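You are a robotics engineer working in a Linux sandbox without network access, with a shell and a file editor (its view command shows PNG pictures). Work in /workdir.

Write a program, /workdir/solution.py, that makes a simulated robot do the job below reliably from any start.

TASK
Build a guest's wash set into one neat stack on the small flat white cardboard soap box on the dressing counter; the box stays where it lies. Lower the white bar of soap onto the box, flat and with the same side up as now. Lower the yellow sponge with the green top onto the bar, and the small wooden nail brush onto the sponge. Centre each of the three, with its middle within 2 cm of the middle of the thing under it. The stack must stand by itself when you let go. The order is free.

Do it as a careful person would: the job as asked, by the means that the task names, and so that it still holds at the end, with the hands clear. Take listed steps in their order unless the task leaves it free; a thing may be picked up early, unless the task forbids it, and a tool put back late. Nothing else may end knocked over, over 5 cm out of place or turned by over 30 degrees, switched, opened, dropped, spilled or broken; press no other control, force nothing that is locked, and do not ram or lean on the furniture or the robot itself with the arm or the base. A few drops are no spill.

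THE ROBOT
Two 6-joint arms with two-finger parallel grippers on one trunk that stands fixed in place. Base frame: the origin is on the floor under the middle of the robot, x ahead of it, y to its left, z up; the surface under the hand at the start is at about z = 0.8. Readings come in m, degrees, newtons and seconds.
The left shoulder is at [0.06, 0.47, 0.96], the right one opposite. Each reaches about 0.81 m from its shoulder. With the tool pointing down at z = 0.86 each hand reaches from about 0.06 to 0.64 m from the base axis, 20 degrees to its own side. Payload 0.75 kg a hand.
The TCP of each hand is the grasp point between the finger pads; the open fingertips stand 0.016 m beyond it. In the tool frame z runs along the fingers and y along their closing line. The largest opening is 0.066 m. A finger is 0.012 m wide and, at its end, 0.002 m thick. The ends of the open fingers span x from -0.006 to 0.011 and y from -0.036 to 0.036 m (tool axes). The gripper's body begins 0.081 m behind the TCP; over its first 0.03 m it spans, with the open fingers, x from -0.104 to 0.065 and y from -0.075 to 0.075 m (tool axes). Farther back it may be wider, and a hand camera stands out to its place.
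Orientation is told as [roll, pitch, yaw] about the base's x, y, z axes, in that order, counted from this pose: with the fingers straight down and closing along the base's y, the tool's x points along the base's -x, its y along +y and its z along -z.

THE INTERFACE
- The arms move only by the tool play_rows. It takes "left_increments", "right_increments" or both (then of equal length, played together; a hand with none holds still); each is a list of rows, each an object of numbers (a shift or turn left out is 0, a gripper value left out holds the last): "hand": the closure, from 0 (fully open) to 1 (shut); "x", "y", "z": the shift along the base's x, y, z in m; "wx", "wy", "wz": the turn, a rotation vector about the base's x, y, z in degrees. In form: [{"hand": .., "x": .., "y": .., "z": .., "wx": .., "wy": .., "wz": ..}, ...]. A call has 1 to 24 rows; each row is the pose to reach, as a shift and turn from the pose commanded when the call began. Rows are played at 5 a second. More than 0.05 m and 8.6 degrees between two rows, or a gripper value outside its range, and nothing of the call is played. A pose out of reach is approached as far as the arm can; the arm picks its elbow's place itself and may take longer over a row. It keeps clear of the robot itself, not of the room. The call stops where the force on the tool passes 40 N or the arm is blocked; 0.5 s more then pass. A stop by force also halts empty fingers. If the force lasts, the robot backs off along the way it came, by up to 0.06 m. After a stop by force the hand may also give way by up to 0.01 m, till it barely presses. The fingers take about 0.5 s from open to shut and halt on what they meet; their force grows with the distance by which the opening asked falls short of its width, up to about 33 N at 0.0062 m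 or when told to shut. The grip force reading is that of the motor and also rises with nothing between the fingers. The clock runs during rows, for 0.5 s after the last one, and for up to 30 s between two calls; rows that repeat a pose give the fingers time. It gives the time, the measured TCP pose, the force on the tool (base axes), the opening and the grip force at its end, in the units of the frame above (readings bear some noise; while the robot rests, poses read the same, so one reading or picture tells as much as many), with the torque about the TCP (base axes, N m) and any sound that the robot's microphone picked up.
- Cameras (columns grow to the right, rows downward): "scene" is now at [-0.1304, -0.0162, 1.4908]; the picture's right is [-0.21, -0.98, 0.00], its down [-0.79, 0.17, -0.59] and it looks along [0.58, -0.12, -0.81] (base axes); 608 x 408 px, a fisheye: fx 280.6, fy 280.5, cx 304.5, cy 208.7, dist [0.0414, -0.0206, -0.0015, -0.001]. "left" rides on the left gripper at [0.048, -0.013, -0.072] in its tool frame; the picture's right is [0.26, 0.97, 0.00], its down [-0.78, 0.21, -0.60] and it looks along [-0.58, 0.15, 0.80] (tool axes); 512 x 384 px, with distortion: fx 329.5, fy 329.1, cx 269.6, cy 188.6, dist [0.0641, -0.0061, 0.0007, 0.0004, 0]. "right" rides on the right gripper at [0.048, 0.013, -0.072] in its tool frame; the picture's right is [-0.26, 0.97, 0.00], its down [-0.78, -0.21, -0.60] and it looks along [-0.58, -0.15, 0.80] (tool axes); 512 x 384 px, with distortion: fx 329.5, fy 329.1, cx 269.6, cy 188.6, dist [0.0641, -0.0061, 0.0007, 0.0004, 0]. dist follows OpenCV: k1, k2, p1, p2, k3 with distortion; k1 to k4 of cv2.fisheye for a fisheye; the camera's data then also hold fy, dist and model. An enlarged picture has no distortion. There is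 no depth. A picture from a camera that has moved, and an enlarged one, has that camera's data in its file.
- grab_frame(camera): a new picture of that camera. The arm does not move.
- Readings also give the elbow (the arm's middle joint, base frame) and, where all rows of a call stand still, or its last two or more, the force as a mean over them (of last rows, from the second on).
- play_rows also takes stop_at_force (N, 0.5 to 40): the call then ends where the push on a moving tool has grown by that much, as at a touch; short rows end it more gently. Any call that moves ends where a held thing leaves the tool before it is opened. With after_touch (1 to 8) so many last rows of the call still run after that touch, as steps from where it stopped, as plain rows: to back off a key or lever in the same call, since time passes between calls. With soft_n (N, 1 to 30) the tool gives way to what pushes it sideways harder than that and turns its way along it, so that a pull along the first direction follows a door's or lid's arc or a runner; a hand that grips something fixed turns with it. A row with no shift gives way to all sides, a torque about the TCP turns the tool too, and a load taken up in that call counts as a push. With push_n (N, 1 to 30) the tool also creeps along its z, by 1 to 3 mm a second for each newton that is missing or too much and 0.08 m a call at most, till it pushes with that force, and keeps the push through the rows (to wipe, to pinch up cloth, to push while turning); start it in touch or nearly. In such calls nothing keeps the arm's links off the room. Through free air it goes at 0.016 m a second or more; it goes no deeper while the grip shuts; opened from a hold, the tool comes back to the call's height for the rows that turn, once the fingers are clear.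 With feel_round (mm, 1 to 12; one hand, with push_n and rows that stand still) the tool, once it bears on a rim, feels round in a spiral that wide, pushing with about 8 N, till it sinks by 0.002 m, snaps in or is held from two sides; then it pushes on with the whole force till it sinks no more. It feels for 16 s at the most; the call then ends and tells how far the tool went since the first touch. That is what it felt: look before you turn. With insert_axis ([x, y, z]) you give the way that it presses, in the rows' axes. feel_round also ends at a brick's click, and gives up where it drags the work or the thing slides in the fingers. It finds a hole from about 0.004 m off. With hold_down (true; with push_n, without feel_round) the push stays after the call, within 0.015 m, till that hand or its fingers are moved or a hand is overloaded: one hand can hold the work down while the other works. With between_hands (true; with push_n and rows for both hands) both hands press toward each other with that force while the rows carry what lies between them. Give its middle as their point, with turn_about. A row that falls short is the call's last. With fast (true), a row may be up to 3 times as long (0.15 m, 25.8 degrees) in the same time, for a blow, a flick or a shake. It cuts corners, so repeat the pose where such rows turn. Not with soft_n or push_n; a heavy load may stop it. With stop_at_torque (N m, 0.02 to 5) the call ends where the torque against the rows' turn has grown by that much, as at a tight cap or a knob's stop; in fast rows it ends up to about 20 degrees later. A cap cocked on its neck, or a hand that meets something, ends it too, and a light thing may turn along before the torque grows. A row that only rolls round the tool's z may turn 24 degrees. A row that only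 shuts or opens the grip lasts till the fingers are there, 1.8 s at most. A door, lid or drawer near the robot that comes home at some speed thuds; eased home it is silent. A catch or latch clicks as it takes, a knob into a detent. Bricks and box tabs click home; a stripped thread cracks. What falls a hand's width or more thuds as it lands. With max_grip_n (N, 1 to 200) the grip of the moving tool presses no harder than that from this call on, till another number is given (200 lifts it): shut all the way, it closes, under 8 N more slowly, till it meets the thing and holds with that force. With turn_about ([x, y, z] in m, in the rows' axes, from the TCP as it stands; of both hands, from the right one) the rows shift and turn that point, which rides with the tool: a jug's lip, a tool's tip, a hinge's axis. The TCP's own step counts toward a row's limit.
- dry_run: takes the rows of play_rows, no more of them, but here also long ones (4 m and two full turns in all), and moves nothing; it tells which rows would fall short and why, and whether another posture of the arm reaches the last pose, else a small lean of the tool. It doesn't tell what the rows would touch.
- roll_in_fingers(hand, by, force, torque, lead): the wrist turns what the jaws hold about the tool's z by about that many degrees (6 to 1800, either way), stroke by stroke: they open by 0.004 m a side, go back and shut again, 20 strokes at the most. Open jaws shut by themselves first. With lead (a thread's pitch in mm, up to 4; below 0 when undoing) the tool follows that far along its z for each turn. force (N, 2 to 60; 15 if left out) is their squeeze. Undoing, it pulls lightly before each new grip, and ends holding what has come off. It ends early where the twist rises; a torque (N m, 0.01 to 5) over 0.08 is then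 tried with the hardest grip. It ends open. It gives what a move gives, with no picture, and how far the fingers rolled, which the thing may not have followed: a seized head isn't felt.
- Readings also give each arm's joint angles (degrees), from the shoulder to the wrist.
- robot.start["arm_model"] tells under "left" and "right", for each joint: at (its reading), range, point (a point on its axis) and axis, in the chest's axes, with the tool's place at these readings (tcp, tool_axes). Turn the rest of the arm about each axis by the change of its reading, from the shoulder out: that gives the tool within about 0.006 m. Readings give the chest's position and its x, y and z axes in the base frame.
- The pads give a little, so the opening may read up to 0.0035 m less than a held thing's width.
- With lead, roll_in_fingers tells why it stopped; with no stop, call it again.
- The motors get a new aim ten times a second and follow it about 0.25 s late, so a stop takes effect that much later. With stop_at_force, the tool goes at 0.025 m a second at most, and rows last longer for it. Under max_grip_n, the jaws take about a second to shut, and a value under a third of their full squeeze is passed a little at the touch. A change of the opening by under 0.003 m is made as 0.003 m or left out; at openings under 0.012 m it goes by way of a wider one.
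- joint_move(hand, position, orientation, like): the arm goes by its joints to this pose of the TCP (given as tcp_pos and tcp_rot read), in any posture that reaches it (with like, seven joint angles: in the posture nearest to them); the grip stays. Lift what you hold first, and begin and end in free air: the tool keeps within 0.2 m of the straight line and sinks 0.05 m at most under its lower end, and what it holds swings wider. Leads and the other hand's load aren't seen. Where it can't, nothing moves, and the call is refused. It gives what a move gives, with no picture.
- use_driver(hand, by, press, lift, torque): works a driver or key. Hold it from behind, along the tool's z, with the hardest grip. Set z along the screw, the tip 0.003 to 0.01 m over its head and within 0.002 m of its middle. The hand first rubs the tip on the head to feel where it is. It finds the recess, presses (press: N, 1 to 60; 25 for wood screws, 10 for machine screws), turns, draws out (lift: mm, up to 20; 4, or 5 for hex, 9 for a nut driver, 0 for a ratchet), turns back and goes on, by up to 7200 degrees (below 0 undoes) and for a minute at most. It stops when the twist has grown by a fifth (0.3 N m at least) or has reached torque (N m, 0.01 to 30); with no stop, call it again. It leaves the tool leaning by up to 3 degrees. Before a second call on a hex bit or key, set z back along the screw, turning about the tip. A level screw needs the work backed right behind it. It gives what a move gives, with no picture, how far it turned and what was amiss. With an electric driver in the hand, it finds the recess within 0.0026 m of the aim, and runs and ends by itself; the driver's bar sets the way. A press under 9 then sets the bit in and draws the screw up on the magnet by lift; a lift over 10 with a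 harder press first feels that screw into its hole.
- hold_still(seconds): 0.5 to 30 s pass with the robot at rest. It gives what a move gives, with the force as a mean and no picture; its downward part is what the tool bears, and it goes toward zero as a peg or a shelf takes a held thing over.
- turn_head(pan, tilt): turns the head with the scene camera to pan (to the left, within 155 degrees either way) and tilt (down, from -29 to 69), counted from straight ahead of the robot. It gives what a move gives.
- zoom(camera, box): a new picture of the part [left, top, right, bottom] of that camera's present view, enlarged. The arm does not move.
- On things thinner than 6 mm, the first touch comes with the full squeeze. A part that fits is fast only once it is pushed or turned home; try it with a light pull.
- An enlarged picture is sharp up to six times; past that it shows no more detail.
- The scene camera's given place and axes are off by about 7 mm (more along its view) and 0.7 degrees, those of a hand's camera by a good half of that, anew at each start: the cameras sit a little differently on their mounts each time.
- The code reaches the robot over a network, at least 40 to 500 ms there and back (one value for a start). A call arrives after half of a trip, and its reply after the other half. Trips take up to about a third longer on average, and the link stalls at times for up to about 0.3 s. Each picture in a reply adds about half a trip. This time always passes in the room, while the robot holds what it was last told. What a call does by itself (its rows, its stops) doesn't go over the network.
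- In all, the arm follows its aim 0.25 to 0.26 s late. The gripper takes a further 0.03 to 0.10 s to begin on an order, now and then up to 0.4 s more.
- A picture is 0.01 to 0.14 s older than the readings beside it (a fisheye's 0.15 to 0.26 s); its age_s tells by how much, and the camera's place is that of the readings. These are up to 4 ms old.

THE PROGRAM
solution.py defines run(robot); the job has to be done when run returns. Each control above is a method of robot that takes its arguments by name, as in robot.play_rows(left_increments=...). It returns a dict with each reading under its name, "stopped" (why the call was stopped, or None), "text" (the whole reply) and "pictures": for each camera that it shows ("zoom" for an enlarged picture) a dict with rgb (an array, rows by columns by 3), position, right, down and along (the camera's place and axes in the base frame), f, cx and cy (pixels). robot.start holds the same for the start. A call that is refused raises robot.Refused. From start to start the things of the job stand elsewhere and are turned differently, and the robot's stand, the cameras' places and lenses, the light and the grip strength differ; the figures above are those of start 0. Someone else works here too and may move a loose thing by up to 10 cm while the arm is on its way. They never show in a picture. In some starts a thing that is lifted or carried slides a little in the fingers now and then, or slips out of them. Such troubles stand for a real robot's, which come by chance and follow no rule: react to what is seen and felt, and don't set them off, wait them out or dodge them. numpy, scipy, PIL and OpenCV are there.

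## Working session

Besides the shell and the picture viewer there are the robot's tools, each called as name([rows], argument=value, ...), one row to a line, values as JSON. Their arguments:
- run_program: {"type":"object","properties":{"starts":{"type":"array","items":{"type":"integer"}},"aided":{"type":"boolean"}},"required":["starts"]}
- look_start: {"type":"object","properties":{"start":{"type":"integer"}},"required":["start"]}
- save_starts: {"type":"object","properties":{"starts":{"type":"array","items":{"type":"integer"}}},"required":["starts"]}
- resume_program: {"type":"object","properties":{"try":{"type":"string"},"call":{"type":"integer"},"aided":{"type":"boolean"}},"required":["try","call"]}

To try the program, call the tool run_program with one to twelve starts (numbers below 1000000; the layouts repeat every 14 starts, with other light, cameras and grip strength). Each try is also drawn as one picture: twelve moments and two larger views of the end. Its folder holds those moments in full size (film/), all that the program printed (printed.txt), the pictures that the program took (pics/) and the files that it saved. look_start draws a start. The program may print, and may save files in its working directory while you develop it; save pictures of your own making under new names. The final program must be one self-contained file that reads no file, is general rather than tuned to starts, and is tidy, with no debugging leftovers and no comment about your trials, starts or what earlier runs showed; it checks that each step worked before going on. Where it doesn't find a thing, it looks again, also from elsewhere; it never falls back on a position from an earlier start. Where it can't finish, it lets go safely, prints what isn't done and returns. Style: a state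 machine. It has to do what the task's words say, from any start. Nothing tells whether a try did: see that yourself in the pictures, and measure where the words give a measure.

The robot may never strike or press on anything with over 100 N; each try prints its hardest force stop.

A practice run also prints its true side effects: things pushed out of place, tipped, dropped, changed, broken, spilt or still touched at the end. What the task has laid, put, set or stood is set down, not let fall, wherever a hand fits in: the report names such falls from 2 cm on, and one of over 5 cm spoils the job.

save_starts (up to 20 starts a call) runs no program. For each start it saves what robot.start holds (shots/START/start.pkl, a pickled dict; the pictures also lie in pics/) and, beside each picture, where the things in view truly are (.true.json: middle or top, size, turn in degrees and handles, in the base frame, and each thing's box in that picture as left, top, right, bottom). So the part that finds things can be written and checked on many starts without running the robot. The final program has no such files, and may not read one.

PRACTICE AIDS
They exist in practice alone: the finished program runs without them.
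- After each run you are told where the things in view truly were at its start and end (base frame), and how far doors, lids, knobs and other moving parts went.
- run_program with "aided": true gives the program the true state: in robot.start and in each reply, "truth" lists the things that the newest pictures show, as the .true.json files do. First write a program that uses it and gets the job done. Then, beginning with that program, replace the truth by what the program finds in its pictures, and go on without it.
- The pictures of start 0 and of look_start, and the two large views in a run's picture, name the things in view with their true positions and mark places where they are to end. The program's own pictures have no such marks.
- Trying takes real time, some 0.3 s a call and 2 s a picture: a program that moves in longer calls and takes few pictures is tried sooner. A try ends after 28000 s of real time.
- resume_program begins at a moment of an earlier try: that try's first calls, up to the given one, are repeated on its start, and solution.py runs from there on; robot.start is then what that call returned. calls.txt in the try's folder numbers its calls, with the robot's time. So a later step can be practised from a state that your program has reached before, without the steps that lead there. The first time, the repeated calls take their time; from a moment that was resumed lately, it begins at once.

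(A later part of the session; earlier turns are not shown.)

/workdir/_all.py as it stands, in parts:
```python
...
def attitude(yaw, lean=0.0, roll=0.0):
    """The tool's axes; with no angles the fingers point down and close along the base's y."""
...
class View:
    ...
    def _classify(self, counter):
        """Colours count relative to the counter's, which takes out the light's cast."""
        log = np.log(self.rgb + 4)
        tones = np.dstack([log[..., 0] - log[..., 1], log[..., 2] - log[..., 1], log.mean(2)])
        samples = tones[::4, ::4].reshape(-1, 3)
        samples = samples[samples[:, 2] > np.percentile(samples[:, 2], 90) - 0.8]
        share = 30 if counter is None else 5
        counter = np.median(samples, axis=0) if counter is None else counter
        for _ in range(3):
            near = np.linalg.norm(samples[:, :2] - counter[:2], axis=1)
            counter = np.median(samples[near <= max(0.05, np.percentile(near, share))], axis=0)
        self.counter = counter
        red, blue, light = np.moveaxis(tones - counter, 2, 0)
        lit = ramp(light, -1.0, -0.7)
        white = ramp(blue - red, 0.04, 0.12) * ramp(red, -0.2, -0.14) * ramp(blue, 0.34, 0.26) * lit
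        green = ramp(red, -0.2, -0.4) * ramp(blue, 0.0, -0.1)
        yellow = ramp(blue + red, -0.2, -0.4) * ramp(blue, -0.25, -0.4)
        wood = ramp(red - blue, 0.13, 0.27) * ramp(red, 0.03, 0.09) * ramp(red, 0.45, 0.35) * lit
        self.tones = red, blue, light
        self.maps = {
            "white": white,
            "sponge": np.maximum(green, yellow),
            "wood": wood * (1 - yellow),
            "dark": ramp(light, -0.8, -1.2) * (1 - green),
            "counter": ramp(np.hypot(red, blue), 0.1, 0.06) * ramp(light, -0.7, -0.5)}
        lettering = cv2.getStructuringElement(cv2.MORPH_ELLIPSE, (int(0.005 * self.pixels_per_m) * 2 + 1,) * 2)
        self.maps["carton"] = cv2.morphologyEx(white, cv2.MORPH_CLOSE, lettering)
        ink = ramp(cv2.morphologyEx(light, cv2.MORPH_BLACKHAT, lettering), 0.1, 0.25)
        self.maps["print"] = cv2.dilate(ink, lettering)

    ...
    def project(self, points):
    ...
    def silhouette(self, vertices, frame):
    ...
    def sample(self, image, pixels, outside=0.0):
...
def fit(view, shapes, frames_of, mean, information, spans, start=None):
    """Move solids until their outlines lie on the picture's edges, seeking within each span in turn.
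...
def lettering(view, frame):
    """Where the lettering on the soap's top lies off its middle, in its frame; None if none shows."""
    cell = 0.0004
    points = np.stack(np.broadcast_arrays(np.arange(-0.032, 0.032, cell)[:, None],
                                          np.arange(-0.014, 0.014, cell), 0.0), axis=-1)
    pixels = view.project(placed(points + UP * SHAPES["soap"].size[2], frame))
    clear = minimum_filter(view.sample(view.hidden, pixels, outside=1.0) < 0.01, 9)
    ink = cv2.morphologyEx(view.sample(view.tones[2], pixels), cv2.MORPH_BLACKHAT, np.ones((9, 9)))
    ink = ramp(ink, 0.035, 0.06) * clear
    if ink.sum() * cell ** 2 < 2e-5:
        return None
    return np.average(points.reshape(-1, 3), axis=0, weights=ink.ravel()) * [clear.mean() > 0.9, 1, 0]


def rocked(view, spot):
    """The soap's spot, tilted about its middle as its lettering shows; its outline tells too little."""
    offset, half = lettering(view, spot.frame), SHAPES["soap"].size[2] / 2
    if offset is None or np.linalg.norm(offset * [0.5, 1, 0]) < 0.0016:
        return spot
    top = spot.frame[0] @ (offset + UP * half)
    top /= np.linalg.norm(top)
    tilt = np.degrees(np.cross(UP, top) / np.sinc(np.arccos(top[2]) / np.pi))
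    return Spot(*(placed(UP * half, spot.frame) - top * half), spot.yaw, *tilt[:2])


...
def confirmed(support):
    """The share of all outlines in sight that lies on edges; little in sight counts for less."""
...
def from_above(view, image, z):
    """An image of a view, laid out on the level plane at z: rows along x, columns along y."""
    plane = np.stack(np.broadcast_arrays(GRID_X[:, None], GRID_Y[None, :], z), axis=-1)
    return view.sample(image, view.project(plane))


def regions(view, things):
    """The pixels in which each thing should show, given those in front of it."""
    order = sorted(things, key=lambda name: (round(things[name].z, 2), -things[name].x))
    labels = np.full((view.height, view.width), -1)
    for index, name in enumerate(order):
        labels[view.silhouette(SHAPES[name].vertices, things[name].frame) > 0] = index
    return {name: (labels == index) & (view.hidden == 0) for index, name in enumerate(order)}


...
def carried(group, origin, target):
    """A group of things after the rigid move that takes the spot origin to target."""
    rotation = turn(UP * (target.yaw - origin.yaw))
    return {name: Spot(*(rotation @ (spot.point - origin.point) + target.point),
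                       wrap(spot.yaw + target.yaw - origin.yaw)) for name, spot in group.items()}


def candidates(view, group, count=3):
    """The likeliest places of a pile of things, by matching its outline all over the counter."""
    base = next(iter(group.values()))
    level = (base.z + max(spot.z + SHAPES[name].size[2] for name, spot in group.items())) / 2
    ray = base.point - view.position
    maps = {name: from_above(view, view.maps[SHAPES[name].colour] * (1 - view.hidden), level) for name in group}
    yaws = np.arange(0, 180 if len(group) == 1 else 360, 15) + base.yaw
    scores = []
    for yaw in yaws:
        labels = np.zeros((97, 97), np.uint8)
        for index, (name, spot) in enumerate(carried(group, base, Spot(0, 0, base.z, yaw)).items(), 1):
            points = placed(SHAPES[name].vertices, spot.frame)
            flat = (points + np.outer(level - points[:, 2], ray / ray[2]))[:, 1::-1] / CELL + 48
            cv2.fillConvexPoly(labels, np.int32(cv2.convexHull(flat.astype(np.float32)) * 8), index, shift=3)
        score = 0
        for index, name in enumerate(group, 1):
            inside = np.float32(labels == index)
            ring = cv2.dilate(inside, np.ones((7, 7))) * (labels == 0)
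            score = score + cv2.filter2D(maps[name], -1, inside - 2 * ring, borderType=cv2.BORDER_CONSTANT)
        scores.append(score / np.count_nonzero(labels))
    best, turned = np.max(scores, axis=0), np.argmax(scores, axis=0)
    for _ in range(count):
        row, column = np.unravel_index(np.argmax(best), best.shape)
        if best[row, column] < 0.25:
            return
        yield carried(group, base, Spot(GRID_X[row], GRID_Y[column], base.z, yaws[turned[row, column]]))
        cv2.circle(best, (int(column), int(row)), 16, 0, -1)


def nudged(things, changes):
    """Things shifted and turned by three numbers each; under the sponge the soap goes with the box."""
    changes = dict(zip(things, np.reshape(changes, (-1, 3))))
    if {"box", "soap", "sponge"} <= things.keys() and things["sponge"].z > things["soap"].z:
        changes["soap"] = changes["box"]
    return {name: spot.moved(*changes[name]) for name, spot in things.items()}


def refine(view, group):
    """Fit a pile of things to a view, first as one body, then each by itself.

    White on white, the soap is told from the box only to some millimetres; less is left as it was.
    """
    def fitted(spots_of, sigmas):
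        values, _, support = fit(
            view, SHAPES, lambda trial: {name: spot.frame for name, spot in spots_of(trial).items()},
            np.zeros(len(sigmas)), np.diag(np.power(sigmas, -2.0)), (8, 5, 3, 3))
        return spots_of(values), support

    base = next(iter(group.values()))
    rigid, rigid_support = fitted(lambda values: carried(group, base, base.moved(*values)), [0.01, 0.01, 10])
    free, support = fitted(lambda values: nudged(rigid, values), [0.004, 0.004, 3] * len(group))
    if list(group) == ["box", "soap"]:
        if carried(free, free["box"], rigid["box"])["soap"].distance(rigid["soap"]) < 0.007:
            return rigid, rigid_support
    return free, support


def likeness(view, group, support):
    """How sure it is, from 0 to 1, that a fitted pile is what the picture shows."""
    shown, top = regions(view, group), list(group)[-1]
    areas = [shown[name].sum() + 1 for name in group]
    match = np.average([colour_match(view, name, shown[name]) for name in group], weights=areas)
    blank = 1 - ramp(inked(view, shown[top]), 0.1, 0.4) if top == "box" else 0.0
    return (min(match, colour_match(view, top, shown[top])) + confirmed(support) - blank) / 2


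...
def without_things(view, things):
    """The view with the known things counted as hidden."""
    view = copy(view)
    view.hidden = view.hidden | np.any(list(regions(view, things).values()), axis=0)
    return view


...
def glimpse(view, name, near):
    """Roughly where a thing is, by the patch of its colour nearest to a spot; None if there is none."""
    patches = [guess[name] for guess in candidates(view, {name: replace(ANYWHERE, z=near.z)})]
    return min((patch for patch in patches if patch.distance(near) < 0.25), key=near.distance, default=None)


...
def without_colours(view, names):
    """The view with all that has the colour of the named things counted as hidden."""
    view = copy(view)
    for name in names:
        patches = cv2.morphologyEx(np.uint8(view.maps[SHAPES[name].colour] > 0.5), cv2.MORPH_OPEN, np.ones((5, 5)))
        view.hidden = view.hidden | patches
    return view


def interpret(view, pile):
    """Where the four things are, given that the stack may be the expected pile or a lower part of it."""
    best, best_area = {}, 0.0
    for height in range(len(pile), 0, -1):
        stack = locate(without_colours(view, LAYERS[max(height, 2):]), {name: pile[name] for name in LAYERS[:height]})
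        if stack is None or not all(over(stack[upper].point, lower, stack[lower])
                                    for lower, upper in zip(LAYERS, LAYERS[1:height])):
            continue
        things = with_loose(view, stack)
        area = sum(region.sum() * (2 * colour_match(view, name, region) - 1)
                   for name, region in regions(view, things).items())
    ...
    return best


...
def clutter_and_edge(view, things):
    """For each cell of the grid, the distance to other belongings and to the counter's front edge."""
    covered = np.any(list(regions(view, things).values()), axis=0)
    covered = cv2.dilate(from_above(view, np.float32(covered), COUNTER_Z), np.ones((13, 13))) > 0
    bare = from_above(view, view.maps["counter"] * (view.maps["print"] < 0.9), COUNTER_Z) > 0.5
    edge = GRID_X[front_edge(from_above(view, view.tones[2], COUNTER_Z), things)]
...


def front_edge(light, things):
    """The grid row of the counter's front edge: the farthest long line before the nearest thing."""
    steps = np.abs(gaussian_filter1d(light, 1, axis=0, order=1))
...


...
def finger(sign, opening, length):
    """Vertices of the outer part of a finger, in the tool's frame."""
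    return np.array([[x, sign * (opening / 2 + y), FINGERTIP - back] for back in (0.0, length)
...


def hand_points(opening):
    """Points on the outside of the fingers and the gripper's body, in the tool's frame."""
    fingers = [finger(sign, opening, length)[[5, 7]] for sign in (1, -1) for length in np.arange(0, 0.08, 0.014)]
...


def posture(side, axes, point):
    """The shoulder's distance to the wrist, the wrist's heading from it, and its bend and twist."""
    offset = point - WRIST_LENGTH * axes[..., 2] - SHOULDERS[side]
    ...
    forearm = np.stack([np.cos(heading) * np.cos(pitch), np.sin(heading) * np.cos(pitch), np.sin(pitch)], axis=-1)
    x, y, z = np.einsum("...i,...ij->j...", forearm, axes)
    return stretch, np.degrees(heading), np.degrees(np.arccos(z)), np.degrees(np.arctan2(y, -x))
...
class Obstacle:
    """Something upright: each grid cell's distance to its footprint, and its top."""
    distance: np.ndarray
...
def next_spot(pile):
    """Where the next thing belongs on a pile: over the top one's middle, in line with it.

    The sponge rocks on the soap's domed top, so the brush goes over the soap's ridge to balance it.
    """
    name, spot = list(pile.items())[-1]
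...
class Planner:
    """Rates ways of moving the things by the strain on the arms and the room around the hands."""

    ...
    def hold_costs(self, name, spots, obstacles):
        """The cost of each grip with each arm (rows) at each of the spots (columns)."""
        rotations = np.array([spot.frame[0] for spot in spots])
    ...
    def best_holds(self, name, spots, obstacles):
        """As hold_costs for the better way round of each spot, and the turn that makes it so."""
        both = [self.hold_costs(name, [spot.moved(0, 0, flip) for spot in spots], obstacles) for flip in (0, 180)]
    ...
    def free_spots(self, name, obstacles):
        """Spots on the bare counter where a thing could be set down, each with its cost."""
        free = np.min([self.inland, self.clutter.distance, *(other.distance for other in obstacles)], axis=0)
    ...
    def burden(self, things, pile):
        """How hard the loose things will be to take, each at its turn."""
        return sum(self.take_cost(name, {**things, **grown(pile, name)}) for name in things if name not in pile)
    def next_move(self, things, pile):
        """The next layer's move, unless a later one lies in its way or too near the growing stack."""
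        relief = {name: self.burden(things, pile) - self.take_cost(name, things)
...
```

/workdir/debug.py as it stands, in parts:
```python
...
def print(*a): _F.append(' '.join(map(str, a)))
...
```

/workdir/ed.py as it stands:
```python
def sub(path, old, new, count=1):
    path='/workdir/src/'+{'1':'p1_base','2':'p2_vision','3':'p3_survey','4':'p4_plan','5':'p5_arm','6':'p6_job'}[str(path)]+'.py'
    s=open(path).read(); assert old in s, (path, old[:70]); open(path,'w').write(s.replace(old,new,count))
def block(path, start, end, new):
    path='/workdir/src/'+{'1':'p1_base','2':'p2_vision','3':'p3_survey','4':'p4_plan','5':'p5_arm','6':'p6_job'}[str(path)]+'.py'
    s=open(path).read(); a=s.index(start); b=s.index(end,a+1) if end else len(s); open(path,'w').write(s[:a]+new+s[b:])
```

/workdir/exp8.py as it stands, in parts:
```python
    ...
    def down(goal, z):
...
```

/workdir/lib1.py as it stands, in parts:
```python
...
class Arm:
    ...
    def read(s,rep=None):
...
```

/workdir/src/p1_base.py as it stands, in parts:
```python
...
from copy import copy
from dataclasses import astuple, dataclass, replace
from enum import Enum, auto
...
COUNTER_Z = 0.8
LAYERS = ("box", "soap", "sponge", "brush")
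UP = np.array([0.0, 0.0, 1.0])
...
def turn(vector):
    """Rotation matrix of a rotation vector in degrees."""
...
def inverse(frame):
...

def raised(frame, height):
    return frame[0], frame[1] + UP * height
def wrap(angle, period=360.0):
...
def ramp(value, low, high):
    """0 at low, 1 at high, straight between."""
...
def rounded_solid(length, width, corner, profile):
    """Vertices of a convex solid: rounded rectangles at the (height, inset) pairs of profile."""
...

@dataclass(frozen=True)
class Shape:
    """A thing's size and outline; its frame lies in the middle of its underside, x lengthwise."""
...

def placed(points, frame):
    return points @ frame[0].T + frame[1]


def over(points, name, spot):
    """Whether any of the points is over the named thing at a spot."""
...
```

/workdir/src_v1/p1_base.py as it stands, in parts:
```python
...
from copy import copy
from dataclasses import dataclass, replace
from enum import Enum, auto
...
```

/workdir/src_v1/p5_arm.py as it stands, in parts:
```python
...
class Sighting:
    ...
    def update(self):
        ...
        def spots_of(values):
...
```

View /workdir/v/a.png

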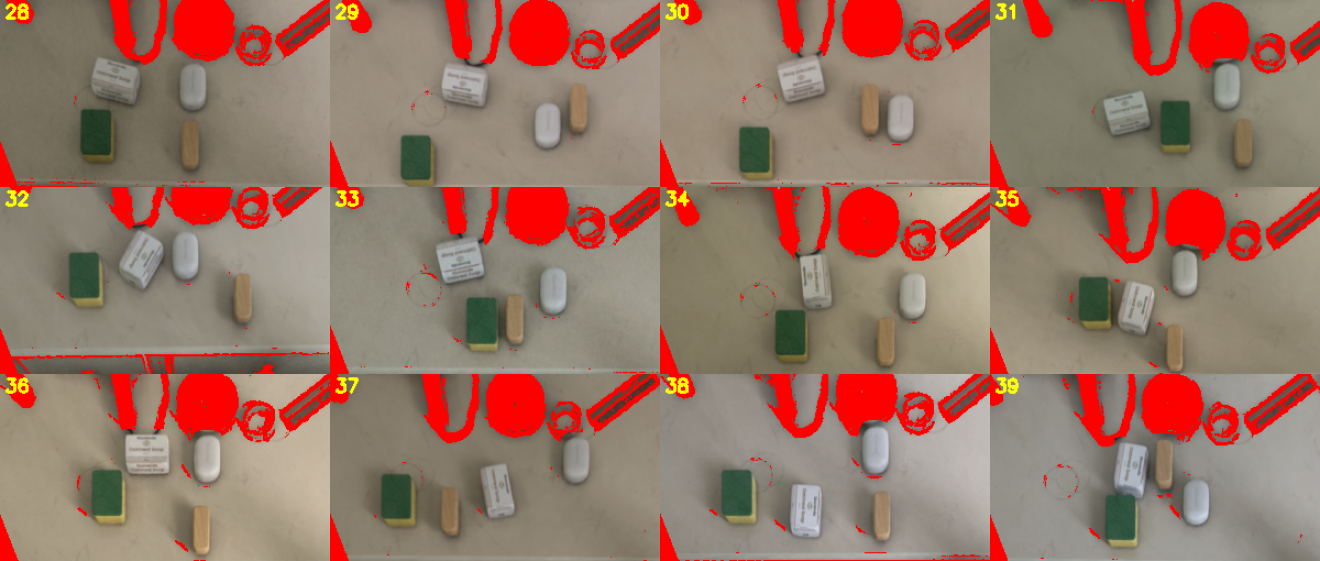

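```bash
cd /workdir && cp -r src src_v20 && cat > /tmp/e1.py <<'E'
import sys; sys.path.insert(0,'/workdir')
from ed import *
sub(1,"from dataclasses import astuple, dataclass, replace","from dataclasses import dataclass, replace")
block(1,'@dataclass(frozen=True)\nclass Shape:',None,'''@dataclass(frozen=True, eq=False)
class Shape:
    """A thing in one posture; its frame lies in the middle of its underside, x lengthwise.

    The vertices give the outline of its main colour; parts are its layers, each a colour and vertices.
    """
    size: tuple
    colour: str
    vertices: np.ndarray
    parts: tuple = ()

    def tumbled(self, *vector):
        """The same thing, resting on the face that a turn brings down."""
        rotation = turn(vector)
        size = np.abs(rotation) @ self.size
        frame = rotation, (UP * size[2] - rotation @ UP * self.size[2]) / 2
        return Shape(tuple(size), self.colour, placed(self.vertices, frame),
                     tuple((colour, placed(vertices, frame)) for colour, vertices in self.parts))


def slab(length, width, corner, bottom, top, bevel):
    return rounded_solid(length, width, corner, [
        (bottom, bevel), (bottom + 1.6 * bevel, 0.0), (top - 1.6 * bevel, 0.0), (top, bevel)])


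BOX = Shape((0.092, 0.062, 0.034), "carton", slab(0.092, 0.061, 0.007, 0.0, 0.034, 0.0023))
SOAP = Shape((0.087, 0.057, 0.030), "white", rounded_solid(0.087, 0.055, 0.023, [
    (0.015 + 0.015 * np.sin(angle), 0.011 * (1 - np.cos(angle))) for angle in np.radians(np.arange(-90, 91, 15))]))
SPONGE = Shape((0.096, 0.066, 0.032), "sponge", slab(0.096, 0.0655, 0.0075, 0.0, 0.032, 0.0017), (
    ("yellow", slab(0.096, 0.0655, 0.0075, 0.0, 0.0245, 0.0017)),
    ("green", slab(0.096, 0.0655, 0.0075, 0.0245, 0.032, 0.0017))))
WOOD = slab(0.095, 0.036, 0.012, 0.015, 0.034, 0.0025)
BRUSH = Shape((0.095, 0.036, 0.034), "wood", WOOD, (
    ("print", slab(0.082, 0.025, 0.006, 0.0, 0.015, 0.0)), ("wood", WOOD)))
ROLLS = ((180, 0, 0), (90, 0, 0), (-90, 0, 0))
UPENDS = (-120 * np.ones(3) / np.sqrt(3), 120 * np.array([1, -1, 1]) / np.sqrt(3))
POSTURES = {"box": [BOX], "soap": [SOAP],
            "sponge": [SPONGE, *starmap(SPONGE.tumbled, ROLLS + UPENDS)],
            "brush": [BRUSH, *starmap(BRUSH.tumbled, ROLLS)]}


@dataclass(frozen=True)
class Spot:
    """How a thing lies: its posture, the middle of its underside, its heading and its tilts about x and y."""
    shape: Shape
    x: float = 0.45
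    y: float = 0.0
    z: float = COUNTER_Z
    yaw: float = 0.0
    tilt_x: float = 0.0
    tilt_y: float = 0.0

    @property
    def point(self):
        return np.array([self.x, self.y, self.z])

    @property
    def frame(self):
        return turn([self.tilt_x, self.tilt_y, 0]) @ turn(UP * self.yaw), self.point

    @property
    def top(self):
        return self.z + self.shape.size[2]

    @property
    def is_flat(self):
        return self.tilt_x == self.tilt_y == 0

    def moved(self, dx, dy, dyaw=0.0):
        return replace(self, x=self.x + dx, y=self.y + dy, yaw=wrap(self.yaw + dyaw))

    def distance(self, other):
        return float(np.hypot(self.x - other.x, self.y - other.y))

    def footprint(self, inset=0.0):
        """Points spread over the underside."""
        length, width = np.array(self.shape.size[:2]) / 2 - inset
        return placed(np.array(list(product(np.linspace(-length, length, 5), (-width, 0, width), [0]))), self.frame)

    def covers(self, points):
        """Whether any of the points is over or under the thing."""
        local = placed(np.atleast_2d(points), inverse(self.frame))
        return bool(np.all(np.abs(local[:, :2]) < np.array(self.shape.size[:2]) / 2, axis=1).any())


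def shapes_of(things):
    return {name: spot.shape for name, spot in things.items()}

''')
sub(1,'def raised(frame','def placed(points, frame):\n    return points @ frame[0].T + frame[1]\n\n\ndef raised(frame')
# vision
sub(2,'''            "white": white,
''','''            "white": white,
            "green": green,
            "yellow": yellow,
''')
sub(2,'''            "dark": ramp(light, -0.8, -1.2) * (1 - green),
            "counter": ramp(np.hypot(red, blue), 0.1, 0.06) * ramp(light, -0.7, -0.5)}''','''            "dark": ramp(light, -0.8, -1.2) * (1 - green)}''')
sub(2,'SHAPES["soap"].size[2], frame','SOAP.size[2], frame')
sub(2,'SHAPES["soap"].size[2] / 2','SOAP.size[2] / 2')
sub(2,'return Spot(*(placed(UP * half','return Spot(SOAP, *(placed(UP * half')
E
python /tmp/e1.py; cat > src/p3_survey.py <<'E'

# ------------------------------------------------------------------------------------ survey

CELL = 0.0025
GRID_X = np.arange(0.2, 0.7, CELL)
GRID_Y = np.arange(-0.4, 0.5, CELL)
LIKELY = 0.65
CERTAIN = 0.85


def from_above(view, image, z):
    """An image of a view, laid out on the level plane at z: rows along x, columns along y."""
    plane = np.stack(np.broadcast_arrays(GRID_X[:, None], GRID_Y[None, :], z), axis=-1)
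    return view.sample(image, view.project(plane))


def regions(view, things):
    """The pixels in which each thing should show, given those in front of it."""
    order = sorted(things, key=lambda name: (round(things[name].z, 2), -things[name].x))
    labels = np.full((view.height, view.width), -1)
    for index, name in enumerate(order):
        spot = things[name]
        vertices = np.vstack([spot.shape.vertices, *(vertices for _, vertices in spot.shape.parts)])
        labels[view.silhouette(vertices, spot.frame) > 0] = index
    return {name: (labels == index) & (view.hidden == 0) for index, name in enumerate(order)}


def colour_match(view, spot, region):
    """How well a region has a thing's colours, from 0 to 1; lettering speaks against the soap."""
    matches = np.full(region.shape, np.nan)
    for colour, vertices in sorted(
            spot.shape.parts or [(spot.shape.colour, spot.shape.vertices)],
            key=lambda part: -np.linalg.norm(placed(part[1].mean(axis=0), spot.frame) - view.position)):
        matches = np.where(view.silhouette(vertices, spot.frame), view.maps[colour], matches)
    matches = matches[region & np.isfinite(matches)]
    return float(matches.mean() - (inked(view, region) if spot.shape is SOAP else 0.0)) if matches.size else 0.0


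def inked(view, region):
    core = cv2.erode(region.astype(np.uint8), np.ones((int(np.sqrt(region.sum()) / 3) + 1,) * 2)) > 0
    return float(view.maps["print"][core].mean()) if core.any() else 0.0


def carried(group, origin, target):
    """A group of things after the rigid move that takes the spot origin to target."""
    rotation = turn(UP * (target.yaw - origin.yaw))
    return {name: Spot(spot.shape, *(rotation @ (spot.point - origin.point) + target.point),
                       wrap(spot.yaw + target.yaw - origin.yaw)) for name, spot in group.items()}


def candidates(view, group, count=3, turns=None):
    """The likeliest places of a pile of things, by matching its outline all over the counter."""
    base = next(iter(group.values()))
    level = (base.z + max(spot.top for spot in group.values())) / 2
    ray = base.point - view.position
    maps = [from_above(view, view.maps[spot.shape.colour] * (1 - view.hidden), level) for spot in group.values()]
    turns = turns or range(0, 180 if len(group) == 1 else 360, 15)
    scores = []
    for angle in turns:
        labels = np.zeros((97, 97), np.uint8)
        for index, spot in enumerate(carried(group, base, base.moved(-base.x, -base.y, angle)).values(), 1):
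            points = placed(spot.shape.vertices, spot.frame)
            flat = (points + np.outer(level - points[:, 2], ray / ray[2]))[:, 1::-1] / CELL + 48
            cv2.fillConvexPoly(labels, np.int32(cv2.convexHull(flat.astype(np.float32)) * 8), index, shift=3)
        score = 0
        for index, colours in enumerate(maps, 1):
            inside = np.float32(labels == index)
            ring = cv2.dilate(inside, np.ones((7, 7))) * (labels == 0)
            score = score + cv2.filter2D(colours, -1, inside - 2 * ring, borderType=cv2.BORDER_CONSTANT)
        scores.append(score / np.count_nonzero(labels))
    best, turned = np.max(scores, axis=0), np.argmax(scores, axis=0)
    for _ in range(count):
        row, column = np.unravel_index(np.argmax(best), best.shape)
        if best[row, column] < 0.25:
            return
        yield carried(group, base, base.moved(
            GRID_X[row] - base.x, GRID_Y[column] - base.y, turns[turned[row, column]]))
        cv2.circle(best, (int(column), int(row)), 16, 0, -1)


def nudged(things, changes):
    """Things shifted and turned by three numbers each; under the sponge the soap goes with the box."""
    changes = dict(zip(things, np.reshape(changes, (-1, 3))))
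    if {"box", "soap", "sponge"} <= things.keys() and things["sponge"].z > things["soap"].z:
        changes["soap"] = changes["box"]
    return {name: spot.moved(*changes[name]) for name, spot in things.items()}


def refine(view, group):
    """Fit a pile of things to a view, first as one body, then each by itself.

    White on white, the soap is told from the box only to some millimetres; less is left as it was.
    """
    def fitted(spots_of, sigmas):
        values, _, support = fit(
            view, shapes_of(group), lambda trial: {name: spot.frame for name, spot in spots_of(trial).items()},
            np.zeros(len(sigmas)), np.diag(np.power(sigmas, -2.0)), (8, 5, 3, 3))
        return spots_of(values), support

    base = next(iter(group.values()))
    rigid, rigid_support = fitted(lambda values: carried(group, base, base.moved(*values)), [0.01, 0.01, 10])
    free, support = fitted(lambda values: nudged(rigid, values), [0.004, 0.004, 3] * len(group))
    if list(group) == ["box", "soap"]:
        if carried(free, free["box"], rigid["box"])["soap"].distance(rigid["soap"]) < 0.007:
            return rigid, rigid_support
    return free, support


def likeness(view, group, support):
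    """How sure it is, from 0 to 1, that a fitted pile is what the picture shows."""
    shown, top = regions(view, group), list(group)[-1]
    matches = [colour_match(view, spot, shown[name]) for name, spot in group.items()]
    match = np.average(matches, weights=[shown[name].sum() + 1 for name in group])
    blank = 1 - ramp(inked(view, shown[top]), 0.1, 0.4) if top == "box" else 0.0
    return (min(match, matches[-1]) + confirmed(support) - blank) / 2


def guesses_for(view, group):
    """Places for a pile as a whole; the best is also tried with its upper layers found each by itself."""
    guesses = list(candidates(view, group))
    for guess in guesses[:1]:
        upper = [name for name in ("sponge", "brush") if name in guess and len(guess) > 1]
        alone = {name: found[name] for name in upper for found in candidates(view, {name: guess[name]}, 1)}
        guesses += [{**guess, **alone}] if alone else []
    return guesses


def locate(view, group):
    """Find a pile of things (bottom first), the top one in any posture; None where nothing fits."""
    top, expected = list(group.items())[-1]
    best, best_likeness = None, LIKELY
    for shape in sorted(POSTURES[top], key=lambda shape: shape is not expected.shape):
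        for guess in guesses_for(view, {**group, top: replace(expected, shape=shape)}):
            found, support = refine(view, guess)
            sureness = likeness(view, found, support) - (0.0 if shape is expected.shape else 0.05)
            if sureness > best_likeness:
                best, best_likeness = found, sureness
        if best_likeness > CERTAIN:
            break
    return best


def without_things(view, things):
    """The view with the known things counted as hidden."""
    view = copy(view)
    view.hidden = view.hidden | np.any(list(regions(view, things).values()), axis=0)
    return view


def without_colours(view, names):
    """The view with all that has the colour of the named things counted as hidden."""
    view = copy(view)
    for name in names:
        patches = np.uint8(view.maps[POSTURES[name][0].colour] > 0.5)
        view.hidden = view.hidden | cv2.morphologyEx(patches, cv2.MORPH_OPEN, np.ones((5, 5)))
    return view


def with_loose(view, things):
    """Known things, together with those of the rest that rest on the counter beside them."""
    things = dict(things)
    for name in LAYERS:
        loose = None if name in things else locate(without_things(view, things), {name: Spot(POSTURES[name][0])})
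        if loose and not any(spot.covers(loose[name].footprint(0.008))
                             for spot in things.values() if spot.z == COUNTER_Z):
            things.update(loose)
    return things


def glimpse(view, name, near):
    """Roughly where a thing is, by the patch of its colour nearest to a spot; None if there is none."""
    patches = [guess[name] for shape in POSTURES[name][:3] for guess in candidates(view, {name: Spot(shape)})]
    return min((patch for patch in patches if patch.distance(near) < 0.25), key=near.distance, default=None)


def interpret(view, pile):
    """Where the four things are, given that the stack may be the expected pile or a lower part of it."""
    best, best_area = {}, 0.0
    for height in range(len(pile), 0, -1):
        stack = locate(without_colours(view, LAYERS[max(height, 2):]), {name: pile[name] for name in LAYERS[:height]})
        if stack is None or not all(stack[lower].covers(stack[upper].point)
                                    for lower, upper in zip(LAYERS, LAYERS[1:height])):
            continue
        things = with_loose(view, stack)
        area = sum(region.sum() * (2 * colour_match(view, things[name], region) - 1)
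                   for name, region in regions(view, things).items())
        if (len(things), area) > (len(best), 1.01 * best_area):
            best, best_area = things, area
    return best


def clutter_and_edge(view, things):
    """For each cell of the grid, the distance to other belongings and to the counter's front edge.

    Belongings are patches of some size with sharp edges or a strong colour; shadows and stains are not.
    """
    red, blue, light = view.tones
    edge = GRID_X[front_edge(from_above(view, light, COUNTER_Z), things)]
    inland = np.broadcast_to(GRID_X[:, None] - edge, (len(GRID_X), len(GRID_Y)))
    covered = np.any(list(regions(view, things).values()), axis=0)
    covered = cv2.dilate(from_above(view, np.float32(covered), COUNTER_Z), np.ones((11, 11))) > 0
    smooth = cv2.morphologyEx(light, cv2.MORPH_GRADIENT, np.ones((3, 3))) < 0.14
    bare = from_above(view, np.float32(smooth & (np.hypot(red, blue) < 0.2) & (light > -1)), COUNTER_Z) > 0.5
    _, patches = cv2.connectedComponents(np.uint8(~bare & ~covered & (inland > 0.02)))
    clutter = (patches > 0) & (np.bincount(patches.ravel())[patches] * CELL ** 2 > 0.0004)
    return cv2.distanceTransform(np.uint8(~clutter), cv2.DIST_L2, 5) * CELL, inland


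def front_edge(light, things):
    """The grid row of the counter's front edge: the farthest long line before the nearest thing."""
    steps = np.abs(gaussian_filter1d(light, 1, axis=0, order=1))
    lines = np.median(maximum_filter1d(steps, 5, axis=0)[:, np.abs(GRID_Y) < 0.25], axis=1)
    lines[GRID_X > min(spot.x for spot in things.values())] = 0
    return int(np.flatnonzero(lines >= min(0.02, lines.max()))[-1])

E
python - <<'E'
exec(open('/workdir/src/p1_base.py').read())
for n,l in POSTURES.items():
    for s in l: print(n,np.round(s.size,3),[(c,(v.mean(0)*1e3).round()) for c,v in s.parts])
E
```

```text
box [0.092 0.062 0.034] []
soap [0.087 0.057 0.03 ] []
sponge [0.096 0.066 0.032] [('yellow', array([-0., -0., 12.])), ('green', array([-0., -0., 28.]))]
sponge [0.096 0.066 0.032] [('yellow', array([-0.,  0., 20.])), ('green', array([-0., -0.,  4.]))]
sponge [0.096 0.032 0.066] [('yellow', array([-0.,  4., 33.])), ('green', array([ -0., -12.,  33.]))]
sponge [0.096 0.032 0.066] [('yellow', array([-0., -4., 33.])), ('green', array([-0., 12., 33.]))]
sponge [0.066 0.032 0.096] [('yellow', array([-0., -4., 48.])), ('green', array([ 0., 12., 48.]))]
sponge [0.066 0.032 0.096] [('yellow', array([-0.,  4., 48.])), ('green', array([ -0., -12.,  48.]))]
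brush [0.095 0.036 0.034] [('print', array([-0., -0.,  8.])), ('wood', array([-0.,  0., 24.]))]
brush [0.095 0.036 0.034] [('print', array([-0.,  0., 27.])), ('wood', array([-0., -0., 10.]))]
brush [0.095 0.034 0.036] [('print', array([-0., 10., 18.])), ('wood', array([-0., -8., 18.]))]
brush [0.095 0.034 0.036] [('print', array([ -0., -10.,  18.])), ('wood', array([-0.,  8., 18.]))]
```

```bash
cd /workdir && cat > src/p4_plan.py <<'E'

# ---------------------------------------------------------------------------------- planning

SHOULDERS = {"left": np.array([0.06, 0.47, 0.96]), "right": np.array([0.06, -0.47, 0.96])}
ARM_LENGTH = 0.606
WRIST_LENGTH = 0.2
FINGERTIP = 0.016
FULL_OPENING = 0.066
CLUTTER_TOP = COUNTER_Z + 0.07
HOVER = 0.085
MOVE_COST = 3.0
OVERTURN = 112


@dataclass(frozen=True)
class Grip:
    """A way of handling a thing: where the hand goes in its frame, and what the fingers do there.

    A grip without force only shoves.
    """
    heading: float
    lean: float
    offset: tuple
    tips: float
    opening: float
    cost: float
    force: float = 0.0
    widths: tuple = (0.0, 0.0)

    @property
    def frame(self):
        height = self.tips + FINGERTIP * np.cos(np.radians(self.lean))
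        return attitude(self.heading, self.lean), np.array([*self.offset, height])


LEAN_COSTS = {0: 0.5, 10: 0.15, 20: 0.0, 28: 0.1, 35: 0.3}
OVERTURNING_GRIPS = [Grip(0, 42, (0.012, 0), 0.009, FULL_OPENING, 0.0, 200, (0.049, 0.059))]


def grips_for(name, shape):
    """The sponge is as wide as the fingers open, so it is taken gently by a corner, and only lying flat."""
    if name == "sponge":
        return [Grip(45 * sign, lean, (0.0375, 0.0225 * sign), 0.014, FULL_OPENING, cost, 4, (0.028, 0.05))
                for sign in (1, -1) for lean, cost in ((13, 0.0), (18, 1.0))]
    tips, opening, widths = {SOAP: (0.009, FULL_OPENING, (0.049, 0.059)),
                             BRUSH: (0.013, 0.048, (0.03, 0.04))}.get(shape, (0.007, 0.054, (0.028, 0.04)))
    return [Grip(0, lean, (0, 0), tips, opening, cost, 200, widths) for lean, cost in LEAN_COSTS.items()]


def is_standing(spot):
    return spot.shape.size[2] > 0.05


def shoves_for(shape, direction):
    """The fingers behind a thing; a standing sponge is best toppled from its green side, near its top."""
    ahead = turn(UP * direction)[:, 0]
    offset = -ahead * (np.abs(ahead) @ shape.size / 2 + 0.028)
    towards_green = sum(ahead @ vertices.mean(axis=0) for colour, vertices in shape.parts if colour == "green")
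    futile = 10 * abs(ahead[0]) * (shape.size[2] > 0.05)
    return [Grip(direction + back, lean, tuple(offset[:2]), max(0.012, shape.size[2] - 0.022), 0.024,
                 cost + futile + 250 * max(towards_green, 0))
            for back in (0, 180) for lean, cost in LEAN_COSTS.items()]


def finger(sign, opening, length):
    """Vertices of the outer part of a finger, in the tool's frame."""
    return np.array([[x, sign * (opening / 2 + y), FINGERTIP - back] for back in (0.0, length)
                     for x in (-0.0014 - 0.33 * back, 0.0085 + 0.22 * back)
                     for y in (0.078 * back, 0.002 + 0.38 * back)])


def hand_points(opening):
    """Points on the outside of the fingers and the gripper's body, in the tool's frame."""
    fingers = [finger(sign, opening, length)[[5, 7]] for sign in (1, -1) for length in np.arange(0, 0.08, 0.014)]
    body = [*product((-0.035, 0.035), np.linspace(-0.075, 0.075, 7), [-0.075]),
            *product([0.067], (-0.025, 0.0, 0.025), [-0.068]),
            *product((-0.07, -0.104), (-0.04, 0.0, 0.04), (-0.1, -0.14))]
    return np.vstack([*fingers, body])


def posture(side, axes, point):
    """The shoulder's distance to the wrist, the wrist's heading from it, and its bend and twist."""
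    offset = point - WRIST_LENGTH * axes[..., 2] - SHOULDERS[side]
    stretch = np.linalg.norm(offset, axis=-1)
    heading = np.arctan2(offset[..., 1], offset[..., 0])
    pitch = np.arcsin(offset[..., 2] / stretch) - np.arccos(np.minimum(stretch / ARM_LENGTH, 1))
    forearm = np.stack([np.cos(heading) * np.cos(pitch), np.sin(heading) * np.cos(pitch), np.sin(pitch)], axis=-1)
    x, y, z = np.einsum("...i,...ij->j...", forearm, axes)
    return stretch, np.degrees(heading), np.degrees(np.arccos(z)), np.degrees(np.arctan2(y, -x))


def strain(side, axes, point):
    """The cost of a pose for an arm: how near it comes to the limits of its reach and of its wrist."""
    stretch, _, bend, twist = posture(side, axes, point)
    limits = [ramp(stretch, 0.585, 0.615), ramp(stretch, 0.33, 0.25), ramp(np.abs(twist), 150, 185),
              ramp(bend, 112, 135), ramp(bend, 20, -10)]
    return ramp(stretch, 0.555, 0.585) ** 2 + 60 * np.sum(np.square(limits), axis=0)


def look_up(grid, points):
    rows = np.clip(np.rint((points[..., 0] - GRID_X[0]) / CELL).astype(int), 0, len(GRID_X) - 1)
    columns = np.clip(np.rint((points[..., 1] - GRID_Y[0]) / CELL).astype(int), 0, len(GRID_Y) - 1)
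    return grid[rows, columns]


@dataclass(frozen=True)
class Obstacle:
    """Something upright: each grid cell's distance to its footprint, and its top."""
    distance: np.ndarray
    top: float

    def clearance(self, points):
        return np.hypot(look_up(self.distance, points), np.maximum(points[..., 2] - self.top, 0)).min(axis=-1)


def everywhere(top):
    return Obstacle(np.zeros((len(GRID_X), len(GRID_Y))), top)


def obstacles_of(things, without=None):
    obstacles = []
    for spot in (spot for name, spot in things.items() if name != without):
        cells = np.stack(np.broadcast_arrays(GRID_X[:, None] - spot.x, GRID_Y[None, :] - spot.y), axis=-1)
        outside = np.abs(cells @ turn(UP * spot.yaw)[:2, :2]) - np.array(spot.shape.size[:2]) / 2
        obstacles.append(Obstacle(np.linalg.norm(np.maximum(outside, 0), axis=-1), spot.top))
    return obstacles


def next_spot(pile, shape):
    """Where the next thing belongs on a pile: over the top one's middle, in line with it.

    The sponge rocks on the soap's domed top, so the brush goes over the soap's ridge to balance it.
    """
    name, spot = list(pile.items())[-1]
    if name == "sponge":
        across = pile["soap"].frame[0][:, 1]
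        spot = spot.moved(*across[:2] * np.clip((pile["soap"].point - spot.point) @ across, -0.008, 0.008))
    return replace(spot, shape=shape, z=spot.top)


def pile_below(pile, name):
    """The pile as it is, or will be, when it is the named thing's turn."""
    below = {}
    for layer in LAYERS[:LAYERS.index(name)]:
        below[layer] = pile.get(layer) or next_spot(below, POSTURES[layer][0])
    return below


def overturned(spot):
    """A spot's thing on its end, tilted so far that it will fall onto its other face."""
    spot = Spot(spot.shape, spot.x, spot.y, 0.0, spot.yaw, *(turn(UP * spot.yaw)[:2, 1] * -OVERTURN))
    return replace(spot, z=COUNTER_Z - placed(spot.shape.vertices, spot.frame)[:, 2].min())


@dataclass(frozen=True)
class Move:
    """One arm brings a thing from one spot to another."""
    name: str
    side: str
    grip: Grip
    source: Spot
    target: Spot
    cost: float


def cheapest(moves):
    return min(moves, key=lambda move: move.cost)


class Planner:
    """Rates ways of moving the things by the strain on the arms and the room around the hands."""

    def __init__(self, clutter, inland):
        self.clutter, self.inland = Obstacle(clutter, CLUTTER_TOP), inland
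        self.failures = Counter()

    def shun(self, move):
        """Make a failed move dearer, and a little also all others with that arm and heading."""
        self.failures.update([(move.side, move.grip), (move.side, move.name, move.grip.heading)])

    def hold_costs(self, name, grips, spots, obstacles):
        """The cost of each grip with each arm (rows) at each of the spots (columns)."""
        rotations = np.array([spot.frame[0] for spot in spots])
        points, costs = np.array([spot.point for spot in spots]), []
        for grip in grips:
            axes, tcp = rotations @ grip.frame[0], rotations @ grip.frame[1] + points
            hand = hand_points(grip.opening) @ axes.transpose(0, 2, 1) + tcp[:, None]
            room = np.min([obstacle.clearance(hand) for obstacle in obstacles], axis=0)
            crowding = 2 * ramp(room, 0.03, 0.01) ** 2 + 20 * ramp(room, 0.01, 0.0) ** 2
            crowding += 2 * ramp(self.clutter.clearance(hand), 0.015, 0.0)
            for side in SHOULDERS:
                failures = 0.3 * self.failures[side, grip] ** 2 + 0.1 * self.failures[side, name, grip.heading] ** 2
                costs.append(crowding + strain(side, axes, tcp + UP * HOVER) + grip.cost + failures)
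        return np.array(costs)

    def best_holds(self, name, grips, spots, obstacles):
        """As hold_costs for the better way round of each spot, and the turn that makes it so."""
        both = [self.hold_costs(name, grips, [spot.moved(0, 0, flip) for spot in spots], obstacles)
                for flip in (0, 180)]
        return np.min(both, axis=0), 180 * np.argmin(both, axis=0)

    def take_cost(self, name, things):
        spot = things[name]
        return self.best_holds(name, grips_for(name, spot.shape), [spot], obstacles_of(things, name))[0].min()

    def free_spots(self, shape, obstacles):
        """Spots on the bare counter where a thing could be set down, each with its cost."""
        free = np.min([self.inland, self.clutter.distance, *(other.distance for other in obstacles)], axis=0)
        spots = [Spot(shape, GRID_X[row], GRID_Y[column], COUNTER_Z, yaw)
                 for row, column in product(range(32, 140, 6), range(60, 300, 6)) if free[row, column] > 0.03
                 for yaw in range(0, 180, 15)]
        room = look_up(free, np.array([spot.footprint() for spot in spots])).min(axis=1)
        costs = 2 * ramp(room, 0.045, 0.015) ** 2 + 10 * ramp(room, 0.018, 0.008)
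        return [spot for spot, space in zip(spots, room) if space > 0.008], costs[room > 0.008]

    def best_carry(self, name, things, grips, ends, end_costs, end_turns):
        """The cheapest way of taking a thing to one of the ends, given what each hold costs there."""
        take, turns = self.best_holds(name, grips, [things[name]], obstacles_of(things, name))
        hold, end = np.unravel_index(np.argmin(take + end_costs), end_costs.shape)
        grip, side = list(product(grips, SHOULDERS))[hold]
        return Move(name, side, grip, things[name].moved(0, 0, turns[hold, 0]),
                    ends[end].moved(0, 0, end_turns[hold, end]), take[hold, 0] + end_costs[hold, end])

    def ways(self, name, things, pile):
        """The first moves of the cheapest ways onto the pile: directly, by way of free spots, after a shove."""
        shape, pile = things[name].shape, pile_below(pile, name)
        grips, later = grips_for(name, shape), obstacles_of({**things, **pile}, name)
        around = later + obstacles_of(things, name)
        skews = np.arange(-90, 90, 10)
        goals = [next_spot(pile, shape).moved(0, 0, skew) for skew in skews]
        put, put_turns = self.best_holds(name, grips, goals, later)
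        put = put + np.sqrt(np.abs(skews)) * 1.5
        spots, spot_costs = self.free_spots(shape, around)
        rest, rest_turns = self.best_holds(name, grips, spots, around)
        onward = spot_costs + MOVE_COST + (rest + put.min(axis=1, keepdims=True)).min(axis=0)
        second_rest = (rest + onward).min(axis=1, keepdims=True)
        onward = np.minimum(onward, spot_costs + MOVE_COST + (rest + second_rest).min(axis=0))
        moves = [self.best_carry(name, things, grips, goals, put, put_turns),
                 self.best_carry(name, things, grips, spots, rest + onward, rest_turns)]
        if things[name].z == COUNTER_Z:
            shove, relayed = self.shove(name, things), moves[1].cost - self.take_cost(name, things)
            moves.append(replace(shove, cost=shove.cost + relayed + MOVE_COST))
        return moves

    def aside(self, name, things, pile):
        """The best move that brings a thing to a free spot."""
        return cheapest(self.ways(name, things, pile)[1:])

    def shove(self, name, things):
        """The best push of a thing to where it can be taken; the hand ends one step farther on than it."""
        source, others, moves = things[name], obstacles_of(things, name), []
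        fixed = np.min([self.inland - 0.015, self.clutter.distance, obstacles_of({"box": things["box"]})[0].distance],
                       axis=0)
        loose = np.min([other.distance for other in others], axis=0)
        lengths = np.arange(0, 0.15, 0.02)
        for direction in range(0, 360, 90):
            track = [source.moved(*turn(UP * (source.yaw + direction))[:2, 0] * length) for length in lengths]
            bodies = np.array([spot.footprint(0.005) for spot in track])
            jams = np.sum(10 * (look_up(fixed, bodies) <= 0) + (look_up(loose, bodies) <= 0), axis=1)
            jams = np.maximum.accumulate(jams - jams[0])
            ends = [replace(spot, shape=POSTURES[name][0], z=COUNTER_Z) for spot in track]
            takes = self.best_holds(name, grips_for(name, ends[0].shape), ends, others)[0].min(axis=0)
            grips = shoves_for(source.shape, direction)
            costs = np.maximum.accumulate(self.hold_costs(name, grips, track, others), axis=1)
            costs = costs[:, 3:] + (2 * jams + takes + 10 * lengths)[2:-1]
            hold, end = np.unravel_index(np.argmin(costs), costs.shape)
            grip, side = list(product(grips, SHOULDERS))[hold]
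            moves.append(Move(name, side, grip, source, track[end + 3], costs[hold, end]))
        return cheapest(moves)

    def overturning(self, name, things, pile):
        """The move that turns a thing over on a free spot, or that first brings it to where there is room."""
        others = obstacles_of(things, name)
        spots, spot_costs = self.free_spots(things[name].shape, others)
        ends = [overturned(spot.moved(0, 0, flip)) for flip in (0, 180) for spot in spots]
        costs = self.hold_costs(name, OVERTURNING_GRIPS, ends, others) + 3 * np.tile(spot_costs, 2)
        move = self.best_carry(name, things, OVERTURNING_GRIPS, ends, costs, 0 * costs)
        return move if move.cost < 3 * MOVE_COST else None

    def burden(self, things, pile):
        """How hard the loose things will be to take, each at its turn."""
        return sum(self.take_cost(name, {**things, **pile_below(pile, name)}) for name in things if name not in pile)

    def next_move(self, things, pile):
        """The next layer's move, unless a later one lies in its way or too near the growing stack."""
        relief = {name: self.burden(things, pile) - self.take_cost(name, things)
                  - self.burden({other: spot for other, spot in things.items() if other != name}, pile)
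                  for name in LAYERS[len(pile) + 1:]}
        if relief and max(relief.values()) > MOVE_COST:
            return self.aside(max(relief, key=relief.get), things, pile)
        return cheapest(self.ways(LAYERS[len(pile)], things, pile))

E
```

```text
(no output)
```

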